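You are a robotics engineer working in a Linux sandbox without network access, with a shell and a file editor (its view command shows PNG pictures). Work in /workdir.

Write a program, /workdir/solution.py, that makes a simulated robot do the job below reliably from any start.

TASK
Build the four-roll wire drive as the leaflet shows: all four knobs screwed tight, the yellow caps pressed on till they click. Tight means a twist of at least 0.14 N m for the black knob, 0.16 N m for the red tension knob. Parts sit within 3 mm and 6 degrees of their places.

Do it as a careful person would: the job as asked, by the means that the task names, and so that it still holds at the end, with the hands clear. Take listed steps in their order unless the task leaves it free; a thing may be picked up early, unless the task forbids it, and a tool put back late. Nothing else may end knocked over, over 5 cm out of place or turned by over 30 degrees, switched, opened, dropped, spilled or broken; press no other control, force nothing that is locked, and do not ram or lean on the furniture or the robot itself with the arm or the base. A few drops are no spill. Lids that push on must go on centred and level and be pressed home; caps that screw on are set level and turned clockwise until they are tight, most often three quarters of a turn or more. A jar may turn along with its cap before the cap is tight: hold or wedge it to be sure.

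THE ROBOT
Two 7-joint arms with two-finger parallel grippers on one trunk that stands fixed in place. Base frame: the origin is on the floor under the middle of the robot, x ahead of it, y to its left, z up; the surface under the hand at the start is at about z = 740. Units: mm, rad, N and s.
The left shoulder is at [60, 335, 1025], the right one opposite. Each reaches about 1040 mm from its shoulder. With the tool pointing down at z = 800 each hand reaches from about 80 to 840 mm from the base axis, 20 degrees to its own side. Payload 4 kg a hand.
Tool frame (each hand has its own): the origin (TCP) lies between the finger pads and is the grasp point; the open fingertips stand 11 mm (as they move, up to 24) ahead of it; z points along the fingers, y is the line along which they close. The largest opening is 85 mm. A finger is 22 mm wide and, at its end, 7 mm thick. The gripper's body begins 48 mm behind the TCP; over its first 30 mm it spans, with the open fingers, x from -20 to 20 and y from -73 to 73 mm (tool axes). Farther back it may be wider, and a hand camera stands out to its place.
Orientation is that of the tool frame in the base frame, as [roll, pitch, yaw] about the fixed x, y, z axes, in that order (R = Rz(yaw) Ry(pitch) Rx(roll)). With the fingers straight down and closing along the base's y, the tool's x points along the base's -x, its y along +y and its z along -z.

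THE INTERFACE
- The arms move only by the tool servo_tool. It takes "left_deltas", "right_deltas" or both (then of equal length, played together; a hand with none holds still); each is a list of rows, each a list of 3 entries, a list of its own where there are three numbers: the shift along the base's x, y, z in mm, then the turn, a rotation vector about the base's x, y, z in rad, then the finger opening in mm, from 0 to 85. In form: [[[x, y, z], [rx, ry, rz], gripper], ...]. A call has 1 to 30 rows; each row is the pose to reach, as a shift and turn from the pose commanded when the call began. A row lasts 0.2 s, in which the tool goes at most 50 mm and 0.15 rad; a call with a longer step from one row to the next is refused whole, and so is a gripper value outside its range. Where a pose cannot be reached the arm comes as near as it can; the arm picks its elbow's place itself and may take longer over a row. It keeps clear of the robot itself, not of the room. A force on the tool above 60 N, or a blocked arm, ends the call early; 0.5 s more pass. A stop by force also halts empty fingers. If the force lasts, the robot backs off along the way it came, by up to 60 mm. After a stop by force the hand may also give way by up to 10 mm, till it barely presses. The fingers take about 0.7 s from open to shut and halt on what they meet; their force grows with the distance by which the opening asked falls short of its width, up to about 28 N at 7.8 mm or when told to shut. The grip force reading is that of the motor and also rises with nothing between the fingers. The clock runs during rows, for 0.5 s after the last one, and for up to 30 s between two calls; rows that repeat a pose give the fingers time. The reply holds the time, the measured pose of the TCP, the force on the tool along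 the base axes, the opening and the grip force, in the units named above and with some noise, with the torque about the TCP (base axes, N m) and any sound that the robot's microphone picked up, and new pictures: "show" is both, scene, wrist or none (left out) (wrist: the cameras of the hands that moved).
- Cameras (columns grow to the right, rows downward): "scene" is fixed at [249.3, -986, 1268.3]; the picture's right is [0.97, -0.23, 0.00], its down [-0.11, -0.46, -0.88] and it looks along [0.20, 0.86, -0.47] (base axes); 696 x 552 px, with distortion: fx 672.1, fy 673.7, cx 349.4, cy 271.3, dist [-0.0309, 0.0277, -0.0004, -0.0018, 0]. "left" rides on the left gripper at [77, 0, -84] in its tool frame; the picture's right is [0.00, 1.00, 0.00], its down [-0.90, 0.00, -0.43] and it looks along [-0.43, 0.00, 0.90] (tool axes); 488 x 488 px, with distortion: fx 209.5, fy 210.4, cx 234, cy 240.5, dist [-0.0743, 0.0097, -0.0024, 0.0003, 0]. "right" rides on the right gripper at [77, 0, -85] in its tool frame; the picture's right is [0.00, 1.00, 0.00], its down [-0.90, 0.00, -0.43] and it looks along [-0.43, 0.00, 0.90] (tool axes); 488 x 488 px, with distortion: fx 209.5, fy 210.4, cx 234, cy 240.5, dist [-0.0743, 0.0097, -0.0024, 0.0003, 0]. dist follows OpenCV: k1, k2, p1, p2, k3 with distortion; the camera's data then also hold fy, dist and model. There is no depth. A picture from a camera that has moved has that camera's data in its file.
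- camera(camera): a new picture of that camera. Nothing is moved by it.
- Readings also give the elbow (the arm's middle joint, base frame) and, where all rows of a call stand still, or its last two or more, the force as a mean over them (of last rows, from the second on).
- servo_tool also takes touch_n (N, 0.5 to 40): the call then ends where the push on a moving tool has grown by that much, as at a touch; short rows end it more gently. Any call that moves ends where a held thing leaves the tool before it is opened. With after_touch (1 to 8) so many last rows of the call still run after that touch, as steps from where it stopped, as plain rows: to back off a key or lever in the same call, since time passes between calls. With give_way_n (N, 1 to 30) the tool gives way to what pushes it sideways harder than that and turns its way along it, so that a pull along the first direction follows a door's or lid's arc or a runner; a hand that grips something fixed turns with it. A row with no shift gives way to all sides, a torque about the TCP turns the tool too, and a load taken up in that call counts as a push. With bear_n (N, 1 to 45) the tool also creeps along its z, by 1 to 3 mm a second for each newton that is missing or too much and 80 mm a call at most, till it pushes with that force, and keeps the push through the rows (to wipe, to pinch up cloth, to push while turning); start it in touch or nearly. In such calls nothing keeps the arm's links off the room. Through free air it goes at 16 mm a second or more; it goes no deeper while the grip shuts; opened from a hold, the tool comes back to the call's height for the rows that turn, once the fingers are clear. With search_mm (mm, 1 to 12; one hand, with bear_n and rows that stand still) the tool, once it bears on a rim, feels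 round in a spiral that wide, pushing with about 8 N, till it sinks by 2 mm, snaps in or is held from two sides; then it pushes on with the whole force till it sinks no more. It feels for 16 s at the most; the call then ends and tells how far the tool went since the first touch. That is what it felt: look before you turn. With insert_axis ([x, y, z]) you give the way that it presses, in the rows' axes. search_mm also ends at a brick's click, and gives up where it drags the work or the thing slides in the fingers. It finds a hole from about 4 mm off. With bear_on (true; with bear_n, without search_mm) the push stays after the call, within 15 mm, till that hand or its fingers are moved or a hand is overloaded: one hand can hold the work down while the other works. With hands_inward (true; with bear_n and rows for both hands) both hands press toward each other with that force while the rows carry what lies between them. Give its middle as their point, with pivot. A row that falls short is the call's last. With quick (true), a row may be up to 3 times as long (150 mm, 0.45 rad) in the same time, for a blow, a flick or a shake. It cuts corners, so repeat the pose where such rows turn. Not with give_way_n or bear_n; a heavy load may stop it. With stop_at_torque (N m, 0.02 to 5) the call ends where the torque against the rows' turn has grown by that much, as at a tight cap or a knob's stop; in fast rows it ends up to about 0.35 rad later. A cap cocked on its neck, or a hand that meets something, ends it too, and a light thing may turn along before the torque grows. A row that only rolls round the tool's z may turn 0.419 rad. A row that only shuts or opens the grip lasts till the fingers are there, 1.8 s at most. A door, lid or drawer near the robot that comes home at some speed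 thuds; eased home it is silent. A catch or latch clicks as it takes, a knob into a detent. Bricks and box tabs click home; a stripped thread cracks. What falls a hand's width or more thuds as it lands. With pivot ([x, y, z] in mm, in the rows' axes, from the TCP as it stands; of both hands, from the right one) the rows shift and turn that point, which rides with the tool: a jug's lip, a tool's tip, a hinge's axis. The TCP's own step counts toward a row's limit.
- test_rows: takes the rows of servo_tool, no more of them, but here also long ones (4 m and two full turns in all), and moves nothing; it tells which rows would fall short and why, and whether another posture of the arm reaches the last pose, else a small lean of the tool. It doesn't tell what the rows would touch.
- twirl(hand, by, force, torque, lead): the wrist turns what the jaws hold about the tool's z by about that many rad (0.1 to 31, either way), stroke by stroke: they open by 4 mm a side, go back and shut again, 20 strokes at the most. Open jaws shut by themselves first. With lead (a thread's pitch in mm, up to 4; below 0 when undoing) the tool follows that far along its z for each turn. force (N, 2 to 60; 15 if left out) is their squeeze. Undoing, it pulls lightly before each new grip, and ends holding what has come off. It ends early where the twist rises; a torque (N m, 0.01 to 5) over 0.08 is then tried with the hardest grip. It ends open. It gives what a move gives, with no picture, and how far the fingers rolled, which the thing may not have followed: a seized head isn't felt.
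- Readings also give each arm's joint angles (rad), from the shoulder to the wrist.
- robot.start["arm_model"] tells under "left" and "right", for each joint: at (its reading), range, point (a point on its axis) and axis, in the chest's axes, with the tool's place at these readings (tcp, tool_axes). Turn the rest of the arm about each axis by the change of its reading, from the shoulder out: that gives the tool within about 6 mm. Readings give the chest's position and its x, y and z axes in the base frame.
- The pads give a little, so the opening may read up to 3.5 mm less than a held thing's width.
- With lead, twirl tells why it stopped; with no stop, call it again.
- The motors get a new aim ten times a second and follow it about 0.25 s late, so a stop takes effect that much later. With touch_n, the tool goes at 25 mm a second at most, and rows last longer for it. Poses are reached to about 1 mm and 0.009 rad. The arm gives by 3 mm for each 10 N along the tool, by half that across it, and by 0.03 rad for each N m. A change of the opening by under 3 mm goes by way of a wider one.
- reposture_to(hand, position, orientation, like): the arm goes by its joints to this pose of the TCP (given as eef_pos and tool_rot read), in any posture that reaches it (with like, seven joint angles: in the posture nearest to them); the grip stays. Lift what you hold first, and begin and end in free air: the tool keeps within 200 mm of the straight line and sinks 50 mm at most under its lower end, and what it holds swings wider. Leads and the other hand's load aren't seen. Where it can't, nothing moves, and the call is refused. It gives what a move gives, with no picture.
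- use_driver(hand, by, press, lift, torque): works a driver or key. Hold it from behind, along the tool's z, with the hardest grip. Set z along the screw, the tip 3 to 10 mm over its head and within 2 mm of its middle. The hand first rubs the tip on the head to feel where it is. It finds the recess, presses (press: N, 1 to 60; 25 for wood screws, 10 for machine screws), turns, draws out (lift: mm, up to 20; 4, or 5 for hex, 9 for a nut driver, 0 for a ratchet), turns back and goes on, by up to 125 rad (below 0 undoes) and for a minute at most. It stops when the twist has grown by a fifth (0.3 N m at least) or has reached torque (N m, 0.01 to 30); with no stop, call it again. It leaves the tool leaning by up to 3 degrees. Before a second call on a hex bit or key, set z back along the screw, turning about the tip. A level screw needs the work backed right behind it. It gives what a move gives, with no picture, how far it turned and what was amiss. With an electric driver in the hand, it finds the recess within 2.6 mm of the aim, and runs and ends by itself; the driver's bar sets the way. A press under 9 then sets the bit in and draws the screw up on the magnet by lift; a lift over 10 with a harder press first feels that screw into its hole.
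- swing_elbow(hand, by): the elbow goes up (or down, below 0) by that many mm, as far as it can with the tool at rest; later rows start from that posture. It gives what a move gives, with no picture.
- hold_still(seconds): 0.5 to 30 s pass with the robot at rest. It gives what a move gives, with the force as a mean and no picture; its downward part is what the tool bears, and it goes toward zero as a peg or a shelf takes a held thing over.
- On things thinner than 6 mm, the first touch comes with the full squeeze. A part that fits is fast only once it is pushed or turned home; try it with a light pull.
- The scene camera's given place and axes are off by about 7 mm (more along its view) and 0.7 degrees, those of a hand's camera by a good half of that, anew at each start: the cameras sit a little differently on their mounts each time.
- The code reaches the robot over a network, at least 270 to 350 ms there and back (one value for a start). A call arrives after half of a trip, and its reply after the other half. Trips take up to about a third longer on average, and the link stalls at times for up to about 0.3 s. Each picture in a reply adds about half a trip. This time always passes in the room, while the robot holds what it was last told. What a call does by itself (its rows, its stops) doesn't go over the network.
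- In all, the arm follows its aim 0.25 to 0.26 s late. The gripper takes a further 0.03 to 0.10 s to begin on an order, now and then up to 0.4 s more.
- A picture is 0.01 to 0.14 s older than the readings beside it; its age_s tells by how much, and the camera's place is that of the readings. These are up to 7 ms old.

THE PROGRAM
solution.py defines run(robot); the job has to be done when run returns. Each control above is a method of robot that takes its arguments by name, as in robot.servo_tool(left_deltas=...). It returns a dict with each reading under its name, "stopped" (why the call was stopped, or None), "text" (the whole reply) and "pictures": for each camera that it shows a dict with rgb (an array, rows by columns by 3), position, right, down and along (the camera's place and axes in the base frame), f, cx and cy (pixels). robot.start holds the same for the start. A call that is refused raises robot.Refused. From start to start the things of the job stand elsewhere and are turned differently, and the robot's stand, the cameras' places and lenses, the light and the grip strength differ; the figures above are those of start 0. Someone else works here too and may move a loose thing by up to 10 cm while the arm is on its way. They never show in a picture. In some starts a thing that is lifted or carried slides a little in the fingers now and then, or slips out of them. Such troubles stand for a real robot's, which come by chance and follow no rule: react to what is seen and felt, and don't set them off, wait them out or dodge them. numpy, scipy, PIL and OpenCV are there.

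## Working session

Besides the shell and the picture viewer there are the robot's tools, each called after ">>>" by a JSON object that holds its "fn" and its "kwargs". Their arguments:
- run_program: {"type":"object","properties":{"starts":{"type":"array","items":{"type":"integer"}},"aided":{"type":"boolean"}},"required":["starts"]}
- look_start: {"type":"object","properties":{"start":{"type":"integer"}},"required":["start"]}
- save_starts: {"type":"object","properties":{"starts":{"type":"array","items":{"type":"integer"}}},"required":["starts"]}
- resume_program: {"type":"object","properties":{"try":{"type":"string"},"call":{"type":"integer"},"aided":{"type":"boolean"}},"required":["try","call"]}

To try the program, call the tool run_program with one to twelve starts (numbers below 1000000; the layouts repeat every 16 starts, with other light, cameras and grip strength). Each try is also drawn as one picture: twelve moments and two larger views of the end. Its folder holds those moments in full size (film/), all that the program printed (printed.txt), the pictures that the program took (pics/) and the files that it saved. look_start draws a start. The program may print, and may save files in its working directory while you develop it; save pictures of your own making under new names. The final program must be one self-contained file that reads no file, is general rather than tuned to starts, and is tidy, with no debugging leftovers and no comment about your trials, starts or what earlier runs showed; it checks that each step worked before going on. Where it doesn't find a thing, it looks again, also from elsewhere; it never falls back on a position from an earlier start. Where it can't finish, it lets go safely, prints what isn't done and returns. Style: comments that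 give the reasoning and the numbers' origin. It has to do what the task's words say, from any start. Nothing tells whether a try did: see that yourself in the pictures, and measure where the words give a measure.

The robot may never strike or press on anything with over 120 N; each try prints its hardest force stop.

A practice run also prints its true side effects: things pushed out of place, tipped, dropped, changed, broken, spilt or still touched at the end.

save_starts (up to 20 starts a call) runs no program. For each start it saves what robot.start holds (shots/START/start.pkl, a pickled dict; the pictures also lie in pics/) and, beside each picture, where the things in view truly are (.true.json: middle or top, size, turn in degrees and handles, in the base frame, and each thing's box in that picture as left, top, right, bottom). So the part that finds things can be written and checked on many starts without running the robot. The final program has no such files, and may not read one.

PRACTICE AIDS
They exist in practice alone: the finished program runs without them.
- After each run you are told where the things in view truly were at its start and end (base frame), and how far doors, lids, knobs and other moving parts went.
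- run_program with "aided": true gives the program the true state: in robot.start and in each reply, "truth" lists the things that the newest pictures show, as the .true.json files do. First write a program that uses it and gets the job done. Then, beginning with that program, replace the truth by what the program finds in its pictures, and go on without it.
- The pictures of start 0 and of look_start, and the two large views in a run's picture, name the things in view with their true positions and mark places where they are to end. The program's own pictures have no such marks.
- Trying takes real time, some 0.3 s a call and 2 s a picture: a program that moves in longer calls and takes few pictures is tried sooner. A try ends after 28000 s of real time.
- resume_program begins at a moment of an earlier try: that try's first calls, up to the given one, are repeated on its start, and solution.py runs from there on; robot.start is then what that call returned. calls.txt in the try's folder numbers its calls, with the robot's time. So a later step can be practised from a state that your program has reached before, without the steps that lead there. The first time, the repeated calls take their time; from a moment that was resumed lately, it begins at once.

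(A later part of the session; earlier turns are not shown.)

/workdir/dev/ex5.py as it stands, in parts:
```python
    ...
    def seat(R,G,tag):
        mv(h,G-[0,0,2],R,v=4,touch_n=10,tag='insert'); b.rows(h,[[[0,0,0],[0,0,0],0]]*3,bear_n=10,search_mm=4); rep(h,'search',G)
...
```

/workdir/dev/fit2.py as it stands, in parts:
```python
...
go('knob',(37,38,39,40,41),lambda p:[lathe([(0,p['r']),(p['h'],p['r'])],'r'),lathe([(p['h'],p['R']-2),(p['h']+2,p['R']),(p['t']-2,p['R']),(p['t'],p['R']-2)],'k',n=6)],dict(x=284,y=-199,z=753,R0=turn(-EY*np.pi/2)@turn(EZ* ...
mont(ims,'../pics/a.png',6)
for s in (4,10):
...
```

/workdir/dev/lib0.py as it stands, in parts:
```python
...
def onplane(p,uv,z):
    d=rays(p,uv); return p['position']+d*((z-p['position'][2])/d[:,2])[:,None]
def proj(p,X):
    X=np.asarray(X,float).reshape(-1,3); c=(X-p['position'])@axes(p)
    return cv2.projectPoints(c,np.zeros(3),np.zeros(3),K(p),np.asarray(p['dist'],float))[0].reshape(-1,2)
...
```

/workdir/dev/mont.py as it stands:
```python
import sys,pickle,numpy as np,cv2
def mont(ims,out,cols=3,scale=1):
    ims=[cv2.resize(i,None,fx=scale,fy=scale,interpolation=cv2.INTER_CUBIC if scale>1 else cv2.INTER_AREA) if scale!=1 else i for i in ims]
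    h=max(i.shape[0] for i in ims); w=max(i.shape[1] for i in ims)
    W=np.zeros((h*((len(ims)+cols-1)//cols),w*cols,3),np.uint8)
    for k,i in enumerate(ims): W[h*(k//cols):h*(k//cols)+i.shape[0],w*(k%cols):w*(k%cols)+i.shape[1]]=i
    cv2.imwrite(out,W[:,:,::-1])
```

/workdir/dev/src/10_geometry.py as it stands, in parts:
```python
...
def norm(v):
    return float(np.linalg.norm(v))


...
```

```bash
cd /workdir; sed -e 's/left joints allow a turn about the tool.s z of/allow/' runs/006_start0/log.txt | grep -v -E " f0| f1| pre | down| shut" | cut -c1-900; sed -e 's/left joints allow a turn about the tool.s z of/allow/' runs/006_start32/log.txt | tail -n +3 | grep -v -E " f0| f1| pre | down| back" | cut -c1-400
```

```text
{'stopped': None, 'text': 'left hand would fall short: row 2, 3, 4 (row 2: joint 4 at its end (1 is at the shoulder); short by 65.0 mm and 0.244 rad; no clear posture reaches the last pose from here)', 'left hand would fall short': 'row 2, 3, 4 (row 2: joint 4 at its end (1 is at the shoulder); short by 65.0 mm and 0.244 rad; no clear posture reaches the last pose from here)', 'truth': [{'name': 'brass pinion', 'centre': [378.0, -41.0, 756.0], 'size': [41.0, 41.0, 12.0], 'yaw': 178.0, 'tilt': 0, 'foot_top_z': [750.0, 762.0]}, {'name': 'white wire guide', 'centre': [410.0, 99.0, 768.0], 'size': [24.0, 13.0, 36.0], 'yaw': 102.0, 'tilt': 0, 'foot_top_z': [750.0, 786.0]}, {'name': 'white gear', 'centre': [589.0, 196.0, 756.0], 'size': [51.0, 51.0, 12.0], 'yaw': 36.0, 'tilt': 0, 'foot_top_z': [750.0, 762.0]}, {'name': 'grooved drive roll', 'centre': [372.0, -144.0, 756.0], 'size': [40.0, 40.0
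{'stopped': None, 'text': 'every row is in reach', 'every row is in reach': '', 'truth': [{'name': 'brass pinion', 'centre': [378.0, -41.0, 756.0], 'size': [41.0, 41.0, 12.0], 'yaw': 178.0, 'tilt': 0, 'foot_top_z': [750.0, 762.0]}, {'name': 'white wire guide', 'centre': [410.0, 99.0, 768.0], 'size': [24.0, 13.0, 36.0], 'yaw': 102.0, 'tilt': 0, 'foot_top_z': [750.0, 786.0]}, {'name': 'white gear', 'centre': [589.0, 196.0, 756.0], 'size': [51.0, 51.0, 12.0], 'yaw': 36.0, 'tilt': 0, 'foot_top_z': [750.0, 762.0]}, {'name': 'grooved drive roll', 'centre': [372.0, -144.0, 756.0], 'size': [40.0, 40.0, 12.0], 'yaw': 147.0, 'tilt': 0, 'foot_top_z': [750.0, 762.0]}, {'name': 'pressure arm', 'centre': [560.0, 310.0, 767.0], 'size': [112.0, 19.0, 34.0], 'yaw': 71.0, 'tilt': 0, 'foot_top_z': [750.0, 784.0]}, {'name': 'black pressure roll', 'centre': [274.0, 91.0, 751.0], 'size': [40.0, 40.0, 12.0], '
22.4 31 l insert ('err', [-0.6, 0.5, 28.0]) F [0.3, 0.1, -0.1] T [0.0, 0.03, -0.03] g 50.3 27.4 ["allow: [2.967, -4.712]", "stopped in row 7 (left hand): the force on the tool changed by as much as was asked; the commanded pose now lies on the row's line, as far along as the tool got"] yaw -1.567 j [-0.182, 0.759]
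28.0 51 l search ('err', [-2.9, 0.5, 1.6]) F [-0.3, 0.1, 1.0] T [0.03, -0.01, 0.02] g 50.3 27.2 ["allow: [2.967, -4.712]", 'the left tool went since the first touch: [-2.4, 0.0, -24.2]', 'stopped in row 3 (left hand): it sank and bears again, or is held from two sides; the commanded pose is now the measured one'] yaw -1.569 j [-0.183, 0.756]
29.4 54 l open [474.7 -14.5 825.4] F [0.2, 0.3, -0.6] T [0.01, -0.02, 0.01] g 58.6 0.0 ["allow: [2.967, -4.712]"] yaw -1.569 j [-0.183, 0.756]
30.7 56 l placed gear ('err', [-2.9, 0.3, 1.5]) F [0.0, 0.4, -0.7] T [0.0, -0.01, 0.04] g 58.6 0.1 ["allow: [2.793, -4.712]"] yaw -1.569 j [-0.208, 0.768]
46.5 79 l insert ('err', [-2.2, 0.6, 13.9]) F [2.5, -2.6, -0.9] T [-0.08, -0.02, -0.03] g 39.9 27.9 ["allow: [2.967, -4.712]", "stopped in row 7 (left hand): the force on the tool changed by as much as was asked; the commanded pose now lies on the row's line, as far along as the tool got"] yaw -1.579 j [-0.197, 0.757]
52.6 98 l search ('err', [-0.5, -1.8, -0.2]) F [0.4, -0.4, 1.2] T [-0.06, -0.05, 0.0] g 39.9 27.9 ["allow: [2.967, -4.712]", 'the left tool went since the first touch: [1.7, -2.2, -12.2]', 'stopped in row 3 (left hand): it sank and bears again, or is held from two sides; the commanded pose is now the measured one'] yaw -1.571 j [-0.188, 0.742]
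53.9 102 l open [474.1 -16.8 837.4] F [-0.5, 0.0, 0.2] T [0.04, 0.02, 0.03] g 47.0 0.0 ["allow: [2.967, -4.712]"] yaw -1.571 j [-0.188, 0.742]
55.2 104 l placed roll ('err', [0.9, -1.8, -1.7]) F [0.2, -0.3, -1.1] T [0.02, 0.05, 0.02] g 47.0 0.1 ["allow: [2.793, -4.538]"] yaw -1.571 j [-0.208, 0.756]
75.7 138 l insert ('err', [-0.2, 0.8, 7.6]) F [0.6, 2.0, 1.1] T [0.03, -0.01, 0.02] g 26.8 27.9 ["allow: [6.283, -1.222]", "stopped in row 4 (left hand): the force on the tool changed by as much as was asked; the commanded pose now lies on the row's line, as far along as the tool got"] yaw 1.761 j [0.564, -2.122]
77.4 144 l bear ('err', [-0.1, 0.7, 7.6]) F [-3.5, 4.9, 7.4] T [0.08, 0.01, -0.02] g 26.8 28.1 ["allow: [6.283, -1.396]"] yaw 1.759 j [0.564, -2.122]
85.6 185 l first ('err', [-0.9, -0.1, 6.8]) F [-2.6, 2.7, 5.7] T [0.02, 0.03, -0.02] g 26.8 27.9 ["allow: [1.222, -6.283]"] yaw 3.121 j [-0.719, 2.04]
91.5 193 l back ('err', [0.8, -1.7, 3.3]) F [-0.3, -0.1, 0.3] T [-0.02, -0.04, 0.04] g 35.5 0.2 ["allow: [6.283, -1.396]"] yaw 1.757 j [1.196, -1.77]
96.7 210 l stroke ('err', [1.1, 0.0, 2.6]) F [2.2, 0.2, -0.3] T [0.03, -0.05, 0.01] g 27.0 13.4 ["allow: [1.396, -6.283]"] yaw 3.117 j [-1.136, 1.812]
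102.0 217 l back ('err', [0.2, -1.4, 3.4]) F [0.7, 0.3, -0.7] T [-0.03, 0.01, -0.05] g 35.2 0.0 ["allow: [6.283, -1.396]"] yaw 1.766 j [1.285, -1.744]
[([475.0, -15.0, 841.0], 5.0)]
107.0 235 l stroke ('err', [1.0, -0.1, 2.3]) F [-3.0, 3.4, 1.0] T [0.03, 0.01, 0.04] g 26.7 13.6 ["allow: [1.396, -6.283]"] yaw 3.121 j [-1.159, 1.799]
112.8 241 l back ('err', [-0.0, -0.7, 2.6]) F [0.0, 1.1, 0.2] T [-0.06, -0.02, -0.01] g 35.4 0.0 ["allow: [6.283, -1.396]"] yaw 1.766 j [1.204, -1.777]
[([475.0, -15.0, 840.0], 81.0)]
118.3 259 l stroke ('err', [1.0, -0.1, 1.5]) F [0.0, 2.5, -0.3] T [0.06, -0.06, -0.03] g 26.2 9.6 ["allow: [1.396, -6.283]"] yaw 3.121 j [-1.1, 1.829]
123.5 265 l back ('err', [0.2, -1.3, 2.1]) F [-1.2, -0.2, 0.3] T [0.03, -0.01, 0.01] g 34.9 0.1 ["allow: [6.283, -1.396]"] yaw 1.768 j [1.176, -1.792]
[([475.0, -15.0, 839.0], 164.0)]
128.7 279 l stroke ('err', [0.8, 0.0, 1.2]) F [-1.4, 2.1, 0.3] T [0.03, -0.03, 0.01] g 27.2 12.9 ["allow: [1.396, -6.283]"] yaw 3.124 j [-1.183, 1.78]
133.8 284 l back ('err', [-0.6, -0.9, 1.6]) F [0.2, -0.7, -0.4] T [-0.02, -0.04, -0.02] g 35.2 0.1 ["allow: [6.283, -1.396]"] yaw 1.765 j [1.26, -1.751]
[([475.0, -15.0, 839.0], -116.0)]
139.0 304 l stroke ('err', [-0.0, 0.1, 0.1]) F [-3.3, -0.6, 0.5] T [0.07, 0.06, 0.01] g 26.9 13.8 ["allow: [1.396, -6.283]"] yaw 3.116 j [-1.101, 1.831]
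144.3 309 l back ('err', [-0.5, 0.4, 0.5]) F [0.8, -0.3, 0.1] T [-0.01, 0.03, 0.0] g 35.2 0.0 ["allow: [6.283, -1.396]"] yaw 1.774 j [1.178, -1.791]
[([475.0, -15.0, 838.0], -39.0)]
149.5 324 l stroke ('err', [-0.6, -0.1, -0.2]) F [-3.2, 0.7, 0.8] T [0.03, 0.09, 0.04] g 26.1 10.3 ["allow: [1.396, -6.283]"] yaw 3.124 j [-1.182, 1.78]
154.7 330 l back ('err', [-0.6, -0.5, 1.0]) F [0.3, 0.1, -0.4] T [-0.01, 0.03, 0.01] g 35.1 0.1 ["allow: [6.283, -1.396]"] yaw 1.768 j [1.119, -1.815]
[([475.0, -15.0, 837.0], 44.0)]
158.9 344 l stroke ('err', [0.1, -0.8, 0.1]) F [0.6, -1.2, 0.6] T [-0.02, 0.16, -0.15] g 26.6 13.1 ["allow: [2.793, -4.712]", 'stopped in row 10 (left hand): the torque grew by the amount asked; the commanded pose is now the measured one'] yaw -1.607 j [-0.407, 0.654]
162.9 349 l back ('err', [-0.1, -1.9, -0.4]) F [0.7, 0.3, -0.2] T [0.0, 0.01, -0.02] g 34.8 0.1 ["allow: [6.283, -1.396]"] yaw 1.768 j [1.086, -1.829]
[([475.0, -15.0, 837.0], -141.0)]
164.7 354 l tighten ('err', [0.9, -1.6, -0.4]) F [1.2, 1.1, -0.8] T [-0.01, 0.0, -0.14] g 27.2 27.9 ["allow: [6.109, -1.396]", 'stopped in row 4 (left hand): the torque grew by the amount asked; the commanded pose is now the measured one'] yaw 1.728 j [1.072, -1.796]
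166.0 359 l still ('err', [0.9, -1.6, -0.4]) F [0.6, 0.6, 0.3] T [0.03, -0.01, 0.0] g 27.2 28.0  yaw 1.728 j [1.072, -1.798]
167.7 362 l open ('err', [0.9, -1.6, -0.4]) F [0.7, 0.0, -0.6] T [0.02, 0.02, 0.01] g 35.2 0.1 ["allow: [6.109, -1.396]"] yaw 1.728 j [1.072, -1.798]
169.4 367 l tighten ('err', [0.9, -1.6, -0.4]) F [0.6, -0.2, 0.2] T [-0.01, 0.02, -0.15] g 27.2 27.7 ["allow: [6.109, -1.396]", 'stopped in row 4 (left hand): the torque grew by the amount asked; the commanded pose is now the measured one'] yaw 1.698 j [1.061, -1.772]
170.8 373 l still ('err', [0.9, -1.6, -0.4]) F [0.9, 0.0, 0.0] T [0.04, 0.09, -0.14] g 27.2 27.7  yaw 1.698 j [1.061, -1.773]
172.1 376 l open ('err', [0.9, -1.6, -0.4]) F [-0.1, 0.0, 0.0] T [-0.03, 0.0, -0.02] g 35.1 0.2 ["allow: [6.109, -1.396]"] yaw 1.709 j [1.063, -1.78]
183.4 404 l twirl ('err', [0.9, -1.5, -0.2]) F [-1.1, -0.3, -1.0] T [0.01, 0.0, 0.0] g 40.8 0.0 ['fingers rolled: 0.035', 'strokes: 2'] yaw 1.653 j [1.042, -1.737]
184.7 406 l open [475.5 -16.5 857.7] F [0.2, -0.7, -0.4] T [0.01, 0.0, -0.02] g 34.0 0.0 ["allow: [6.109, -1.396]"] yaw 1.653 j [1.042, -1.737]
186.0 408 l placed knob ('err', [-0.6, 1.1, 0.6]) F [0.9, 0.1, 0.8] T [-0.04, -0.01, 0.01] g 34.0 0.1 ["allow: [6.109, -1.396]"] yaw 1.653 j [1.072, -1.778]
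12.0 15 l shut [561.1 311.3 776.8] F [0.6, 0.2, -0.5] T [0.02, 0.01, -0.02] g 18.9 42.4 ["allow: [2.094, -5.76]"] yaw -1.902 j [-0.41, 1.508]
21.9 30 l insert ('err', [0.5, 1.1, 1.5]) F [-2.1, 3.9, 2.1] T [0.14, 0.03, 0.03] g 18.9 42.1 ["allow: [2.793, -4.712]"] yaw -1.571 j [-0.365, 0.71]
39.4 83 l search ('err', [-1.5, 1.9, -0.7]) F [-1.3, 4.0, 9.8] T [-0.02, -0.03, -0.23] g 18.9 43.3 ["allow: [2.793, -4.712]", 'the left tool went since the first touch: [-1.8, 0.6, -0.3]'] yaw -1.564 j [-0.363, 0.705]
41.1 88 l open [5.139e+02 3.000e-01 8.267e+02] F [0.3, -0.5, 0.1] T [-0.02, -0.02, 0.01] g 24.0 0.1 ["allow: [2.793, -4.712]"] yaw -1.564 j [-0.363, 0.703]
42.4 90 l placed arm ('err', [-1.0, 0.8, -5.4]) F [-0.6, 0.2, -1.2] T [-0.02, -0.04, 0.01] g 24.0 0.0 ["allow: [2.793, -4.538]"] yaw -1.555 j [-0.389, 0.728]
54.2 105 l shut [328.7  69.8 805.8] F [-0.8, 0.9, 0.6] T [0.0, -0.05, 0.02] g 22.4 42.4 ["allow: [6.283, -1.745]"] yaw 1.759 j [0.344, -2.183]
61.9 119 l insert ('err', [1.0, 0.3, 12.4]) F [0.5, -0.9, 0.3] T [0.02, 0.01, -0.07] g 22.4 42.9 ["allow: [6.109, -1.396]", "stopped in row 3 (left hand): the force on the tool changed by as much as was asked; the commanded pose now lies on the row's line, as far along as the tool got"] yaw 1.751 j [0.419, -2.063]
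63.6 124 l bear ('err', [1.2, 0.1, 12.4]) F [-3.0, 1.5, 8.7] T [0.08, 0.12, -0.01] g 22.4 42.8 ["allow: [6.109, -1.396]"] yaw 1.75 j [0.417, -2.061]
71.9 156 l first ('err', [0.8, 0.4, 7.4]) F [-2.0, 0.9, 6.3] T [0.05, 0.07, 0.03] g 22.4 43.1 ["allow: [1.222, -6.283]"] yaw 3.117 j [-0.813, 2.133]
82.9 183 l stroke ('err', [0.2, 0.0, 3.9]) F [-3.8, 2.8, 0.1] T [0.09, 0.07, 0.03] g 22.7 15.4 ["allow: [1.222, -6.283]"] yaw 3.113 j [-1.171, 1.941]
[([516.0, 44.0, 840.0], -96.0)]
94.3 207 l stroke ('err', [1.0, 0.3, 3.6]) F [-0.4, 1.2, 2.5] T [0.12, -0.02, -0.03] g 23.1 13.3 ["allow: [1.222, -6.283]"] yaw 3.124 j [-1.222, 1.909]
[([516.0, 44.0, 839.0], -17.0)]
105.5 229 l stroke ('err', [0.7, -0.1, 2.4]) F [-0.8, 0.8, -0.4] T [0.05, 0.04, -0.01] g 22.5 12.5 ["allow: [1.222, -6.283]"] yaw 3.122 j [-1.25, 1.894]
[([516.0, 44.0, 838.0], 62.0)]
115.8 247 l stroke ('err', [1.0, 0.0, 3.8]) F [-1.2, 2.8, 1.5] T [-0.04, 0.07, 0.06] g 22.5 13.2 ["allow: [1.222, -6.283]"] yaw 3.117 j [-1.225, 1.911]
[([516.0, 44.0, 838.0], 140.0)]
127.1 269 l stroke ('err', [0.3, 0.5, 2.8]) F [0.1, 0.1, 2.4] T [-0.02, 0.0, -0.02] g 22.5 12.7 ["allow: [1.222, -6.283]"] yaw 3.126 j [-1.246, 1.887]
[([516.0, 44.0, 837.0], -141.0)]
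138.1 295 l stroke ('err', [1.3, 0.4, 1.6]) F [1.0, -0.7, 2.4] T [-0.04, 0.0, -0.01] g 22.6 12.5 ["allow: [1.222, -6.283]"] yaw 3.121 j [-1.251, 1.89]
[([516.0, 44.0, 836.0], -63.0)]
149.3 315 l stroke ('err', [0.4, 0.5, -0.1]) F [-1.6, 0.6, -2.5] T [0.06, 0.0, -0.01] g 23.0 13.0 ["allow: [1.222, -6.283]"] yaw 3.121 j [-1.243, 1.902]
[([515.0, 45.0, 835.0], 15.0)]
159.0 331 l stroke ('err', [0.2, -0.2, 0.7]) F [-0.3, 0.4, -0.3] T [0.0, 0.04, -0.03] g 22.6 12.3 ["allow: [3.316, -4.189]", 'stopped in row 9 (left hand): the torque grew by the amount asked; the commanded pose is now the measured one'] yaw -0.953 j [-0.251, 0.244]
[([515.0, 45.0, 835.0], -136.0)]
166.5 346 l tighten ('err', [-0.2, 0.5, 0.7]) F [-0.6, 0.3, 0.4] T [-0.02, -0.04, -0.03] g 22.6 42.8 ["allow: [5.934, -1.745]", 'stopped in row 7 (left hand): the torque grew by the amount asked; the commanded pose is now the measured one'] yaw 1.557 j [1.061, -1.501]
167.9 351 l still ('err', [-0.2, 0.5, 0.7]) F [-0.3, 1.0, 0.0] T [0.0, 0.01, -0.06] g 22.6 42.6  yaw 1.56 j [1.061, -1.503]
169.2 354 l open ('err', [-0.2, 0.5, 0.7]) F [0.7, 0.3, -0.3] T [0.03, 0.0, -0.04] g 31.2 0.0 ["allow: [5.934, -1.745]"] yaw 1.56 j [1.061, -1.503]
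171.1 359 l tighten ('err', [-0.2, 0.5, 0.8]) F [0.7, 0.9, 0.1] T [-0.01, 0.0, -0.12] g 23.0 42.4 ["allow: [5.934, -1.745]", 'stopped in row 4 (left hand): the torque grew by the amount asked; the commanded pose is now the measured one'] yaw 1.534 j [1.054, -1.482]
172.5 364 l still ('err', [-0.2, 0.5, 0.8]) F [0.1, 0.5, 0.0] T [0.01, -0.03, -0.08] g 23.0 42.9  yaw 1.538 j [1.054, -1.484]
173.7 367 l open ('err', [-0.3, 0.5, 0.8]) F [0.1, 0.1, 0.1] T [-0.02, -0.01, -0.06] g 31.1 0.0 ["allow: [5.934, -1.745]"] yaw 1.538 j [1.054, -1.484]
185.0 392 l twirl ('err', [-0.2, 0.5, 1.2]) F [0.7, 0.0, -0.2] T [0.01, 0.01, 0.0] g 33.3 0.0 ['fingers rolled: 0.017', 'strokes: 2'] yaw 1.468 j [1.028, -1.429]
186.6 395 l open [515.3  44.5 867.4] F [0.0, 0.3, 0.8] T [-0.04, 0.02, 0.01] g 30.1 0.0 ["allow: [5.76, -1.745]"] yaw 1.468 j [1.028, -1.429]
187.7 397 l placed red ('err', [1.8, -0.8, 0.1]) F [0.4, -0.8, -0.3] T [0.02, 0.02, -0.01] g 30.1 0.0 ["allow: [5.76, -1.745]"] yaw 1.468 j [1.049, -1.468]
```

```bash
cd /workdir
cd dev; python3 - <<'E'
from mont import *
from lib0 import *
for s in (4,13,15,10):
    L=pickle.load(open(f'../runs/004_start{s}/shots.pkl','rb'))
    for c in ('left','right'):
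        out=[]
        for r in L[:10]:
            if c not in r['pictures']: continue
            im=r['pictures'][c]['rgb'].astype(float); f=im[:270].reshape(-1,3)
            w=f[(f[:,0]>f[:,1]*1.08)&(f[:,1]>f[:,2]*1.2)&(f[:,0]>100)]
            out.append(np.median(w,0).astype(int).tolist()+[int(im[420:470,200:270].mean())])
        g=L[0]['pictures'][c]['rgb'][:270].reshape(-1,3).astype(float); g=g[(g[:,1]>g[:,0]*1.1)&(g[:,1]>g[:,2]*1.05)]
        print(s,c,out[:6],np.median(g,0))
E
python3 -c "import matplotlib; print(matplotlib.__version__)"
```

```text
4 left [[224, 189, 127, 52], [211, 174, 116, 50], [214, 179, 121, 45], [209, 174, 117, 43], [186, 152, 104, 44], [189, 156, 106, 41]] [134. 154. 124.]
4 right [[190, 163, 118, 46], [217, 186, 135, 53], [191, 166, 121, 50], [209, 181, 132, 54], [191, 161, 116, 53], [199, 174, 128, 52]] [106. 123. 103.]
13 left [[174, 140, 96, 44], [170, 135, 92, 50], [166, 133, 91, 43], [160, 128, 88, 45], [141, 113, 78, 44], [155, 123, 84, 45]] [ 93. 109.  91.]
13 right [[191, 160, 113, 53], [180, 150, 107, 47], [183, 153, 108, 46], [177, 149, 105, 44], [180, 149, 106, 48], [177, 147, 103, 48]] [ 98. 117.  99.]
15 left [[171, 140, 95, 44], [168, 137, 93, 43], [173, 141, 97, 55], [170, 139, 94, 54], [162, 131, 90, 46], [176, 142, 97, 49]] [ 96. 112.  92.]
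15 right [[186, 160, 113, 62], [199, 171, 121, 69], [206, 176, 126, 70], [205, 177, 125, 62], [194, 165, 118, 61], [218, 187, 133, 76]] [ 97. 118.  98.]
10 left [[186, 160, 117, 47], [173, 146, 106, 45], [182, 155, 115, 43], [172, 147, 108, 41], [165, 140, 104, 45], [156, 132, 97, 40]] [103. 126. 111.]
10 right [[188, 162, 119, 49], [182, 156, 115, 47], [194, 167, 123, 49], [204, 177, 130, 48], [182, 155, 114, 47], [183, 158, 116, 47]] [100. 122. 106.]Traceback (most recent call last):
  File "<string>", line 1, in <module>
    import matplotlib; print(matplotlib.__version__)
    ^^^^^^^^^^^^^^^^^
ModuleNotFoundError: No module named 'matplotlib'
```

```bash
cd /workdir/dev; cat > col.py <<'E'
from mont import *
from lib0 import *
def normed(rgb):
    im=cv2.GaussianBlur(rgb.astype(np.float32),(0,0),0.7); f=im[:270].reshape(-1,3)
    w=f[(f[:,0]>f[:,1]*1.08)&(f[:,1]>f[:,2]*1.2)&(f[:,0]>100)]
    return im*(np.array([185,157,111])/np.median(w,0)).astype(np.float32)
cols={'brass':(255,150,0),'white':(255,255,255),'groov':(120,200,255),'press':(120,200,255),'black':(200,0,255),'yello':(255,255,0),'red t':(255,0,0)}
P=[np.zeros((520,520,3),np.uint8) for _ in range(3)]
def plot(px,c,add=False):
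    l=np.log(px+10); a=l[:,0]-l[:,1]; b=l[:,1]-l[:,2]; g=px[:,1]
    for im,(x,y) in zip(P,((200+a*500,400-b*330),(g*2,400-b*330),(g*2,320-a*500))):
        x=np.clip(x,0,519).astype(int); y=np.clip(y,0,519).astype(int)
        if add:
            H=np.zeros((520,520)); np.add.at(H,(y,x),1); im[:]=np.clip(np.log1p(H)[...,None]*np.array(c)/4,0,255)
        else: im[y,x]=c
bg=[]; fg=[]
for s,(cx,cy) in ((4,(585,40)),(13,(585,-60)),(15,(535,-110)),(10,(435,40))):
    for r in pickle.load(open(f'../runs/004_start{s}/shots.pkl','rb')):
        for c,p in r['pictures'].items():
            im=normed(p['rgb']); v,u=np.mgrid[0:265,0:488]; X=onplane(p,np.c_[u.ravel(),v.ravel()],745); Y=onplane(p,np.c_[u.ravel(),v.ravel()],800)
            m=((abs(X[:,0]-cx+30)<190)&(abs(X[:,1]-cy)<430)&((abs(X[:,0]-cx)>70)|(abs(X[:,1]-cy)>135))&((abs(Y[:,0]-cx)>70)|(abs(Y[:,1]-cy)>135))).reshape(265,488)
            for t in r['truth']:
                uv=proj(p,t['centre'])[0]; d=np.linalg.norm(p['position']-t['centre']); z=(t['centre']-p['position'])@p['along']
                if z<0.55*d: continue
                rr=np.hypot(u-uv[0],v-uv[1]); m&=rr>(max(t['size'])/2+10)*210/z*d/z
                k=rr<max(sorted(t['size'])[1]/2-5,2)*210/z
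                if k.any(): px=im[:265][k]; fg.append((px[np.random.permutation(len(px))[:30]],cols[t['name'][:5]]))
            bg.append(im[:265][m])
plot(np.vstack(bg),(70,130,70),True)
for px,c in fg: plot(px,c)
for im in P:
    for k in range(0,520,100): im[-6:,k]=255
    im[:,-1]=255
for b in np.arange(-.2,1.21,.2):
    for im in P[:2]: cv2.putText(im,f'{b:.1f}',(0,int(404-b*330)),0,.4,(255,255,255))
for a in np.arange(-.3,.61,.1):
    cv2.putText(P[2],f'{a:.1f}',(0,int(324-a*500)),0,.4,(255,255,255)); cv2.putText(P[0],f'{a:.1f}',(int(190+a*500),510),0,.4,(255,255,255))
mont(P,'../pics/a.png',3)
E
python3 col.py
```

```text
(no output)
```

View /workdir/pics/a.png

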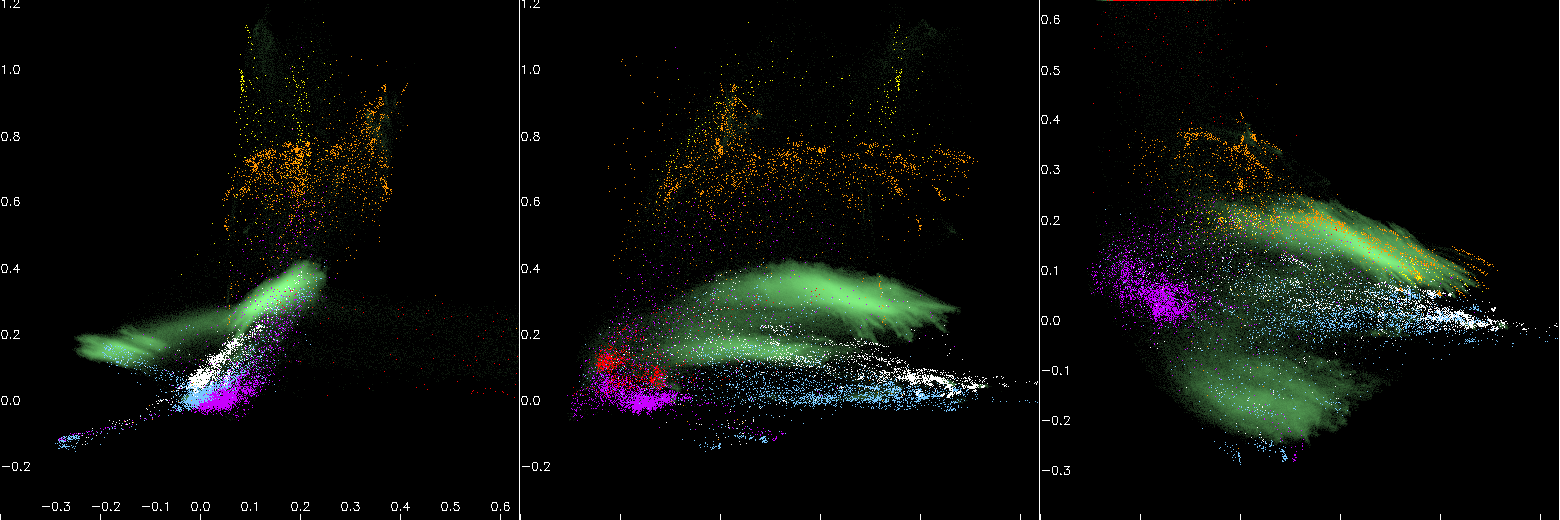

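```bash
cd /workdir && ls && ls dev dev/src runs && cat dev/head.py dev/src/10_geometry.py
```

```text
dev
pics
runs
shots
show_truth.py
solution.py
start0
dev:
col.py
ex1.py
ex2.py
ex3.py
ex4.py
ex5.py
fit2.py
fitplate.py
head.py
lib0.py
mont.py
plate0.pkl
plate1.pkl
src

dev/src:
10_geometry.py

runs:
002_start0
003_start0
004_start10
004_start13
004_start15
004_start4
005_start0
005_start16
006_start0
006_start32
import itertools, re
import cv2
import numpy as np
from scipy import ndimage
from scipy.spatial.transform import Rotation
# ---------------------------------------------------------------- geometry
# A pose is a 4 x 4 matrix. Lengths are in mm, angles in rad.

EX, EY, EZ = np.eye(3)


def norm(v):
    return float(np.linalg.norm(v))


def unit(v):
    v = np.asarray(v, float)
    return v / np.maximum(np.linalg.norm(v, axis=-1, keepdims=True), 1e-9)


def wrap(angle, period=2 * np.pi):
    return (angle + period / 2) % period - period / 2


def turn(rotvec):
    return Rotation.from_rotvec(rotvec).as_matrix()


def rotvec_of(rot):
    return Rotation.from_matrix(rot).as_rotvec()


def angle_between(a, b):
    return float(np.arccos(np.clip(unit(a) @ unit(b), -1, 1)))


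def swing(a, b):
    """The shortest turn that takes direction a to direction b."""
    axis = np.cross(a, b)
    if norm(axis) < 1e-9:
        axis = np.cross(a, EX if abs(unit(a)[0]) < 0.9 else EY)
    return turn(unit(axis) * angle_between(a, b))


def pose_of(place=(0, 0, 0), rot=np.eye(3)):
    pose = np.eye(4)
    pose[:3, :3], pose[:3, 3] = rot, place
    return pose


def inverse(pose):
    return pose_of(-pose[:3, :3].T @ pose[:3, 3], pose[:3, :3].T)


def apply(pose, points):
    return np.asarray(points, float) @ pose[:3, :3].T + pose[:3, 3]


def moved(pose, shift=(0, 0, 0), rot=np.eye(3)):
    """The pose shifted, and turned about its own origin, in base axes."""
    return pose_of(pose[:3, 3] + shift, rot @ pose[:3, :3])


def at_height(pose, z):
    return moved(pose, EZ * (z - pose[2, 3]))


def tilt_of(pose):
    return angle_between(pose[:3, 2], EZ)


class Solid:
    """A convex body: an outline, scaled to a list of (z, scale) levels."""

    def __init__(self, outline, levels, colour, at=(0, 0), spacing=2.0):
        self.colour = colour
        n, m = len(outline), len(levels)
        grid = np.array([np.c_[outline * s + at, np.full(n, z)] for z, s in levels])
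        self.corners = grid.reshape(-1, 3)
        along = np.roll(grid, -1, 1) - grid
        sides = unit(np.cross(along[:-1], grid[1:] - grid[:-1])).reshape(-1, 3)
        self.normals = np.vstack([sides, -EZ, EZ])
        anchors = np.vstack([grid[:-1].reshape(-1, 3), grid[0, 0], grid[-1, 0]])
        self.offsets = np.sum(self.normals * anchors, 1)
        edges = []
        for j, k in itertools.product(range(m), range(n)):
            below = (j - 1) * n + k if j else len(sides)
            above = j * n + k if j < m - 1 else len(sides) + 1
            edges.append((grid[j, k], along[j, k], below, above))
            if j < m - 1:
                edges.append((grid[j, k], grid[j + 1, k] - grid[j, k], above, j * n + (k - 1) % n))
        points, tangents, faces = [], [], []
        for start, span, a, b in edges:
            count = int(norm(span) / spacing + 0.63) or 1
            points += [start + span * (i + 0.5) / count for i in range(count)]
            tangents += [unit(span)] * count
            faces += [(a, b)] * count
        self.points, self.tangents, self.faces = map(np.array, (points, tangents, faces))
        pairs = self.normals[self.faces]
        self.outward = unit(pairs.sum(1))
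        self.sharp = np.sum(pairs[:, 0] * pairs[:, 1], 1) < 0.3
        self.middle = self.corners.mean(0)
        self.radius = np.linalg.norm(self.corners - self.middle, axis=1).max()

    def entry(self, eye, points):
        """Where the rays from eye enter the body (1 is at the point), else inf."""
        rays = points - eye
        result = np.full(len(rays), np.inf)
        near = np.linalg.norm(np.cross(unit(rays), self.middle - eye), axis=1) < self.radius
        slope = rays[near] @ self.normals.T
        slope[np.abs(slope) < 1e-9] = 1e-9
        t = (self.offsets - self.normals @ eye) / slope
        first = np.where(slope < 0, t, 0).max(1)
        last = np.where(slope > 0, t, np.inf).min(1)
        result[near] = np.where(first < last, first, np.inf)
        return result


def circle(n=24):
    angles = np.arange(n) * 2 * np.pi / n
    return np.c_[np.cos(angles), np.sin(angles)]


def rectangle(length, width):
    return np.array([[1, 1], [-1, 1], [-1, -1], [1, -1]]) * [length / 2, width / 2]


def lathe(levels, colour, at=(0, 0), n=24):
    """A turned body from (z, radius) levels."""
    return Solid(circle(n), levels, colour, at)


def block(length, width, low, high, colour, at=(0, 0), spacing=2.0):
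    return Solid(rectangle(length, width), [(low, 1), (high, 1)], colour, at, spacing)
```

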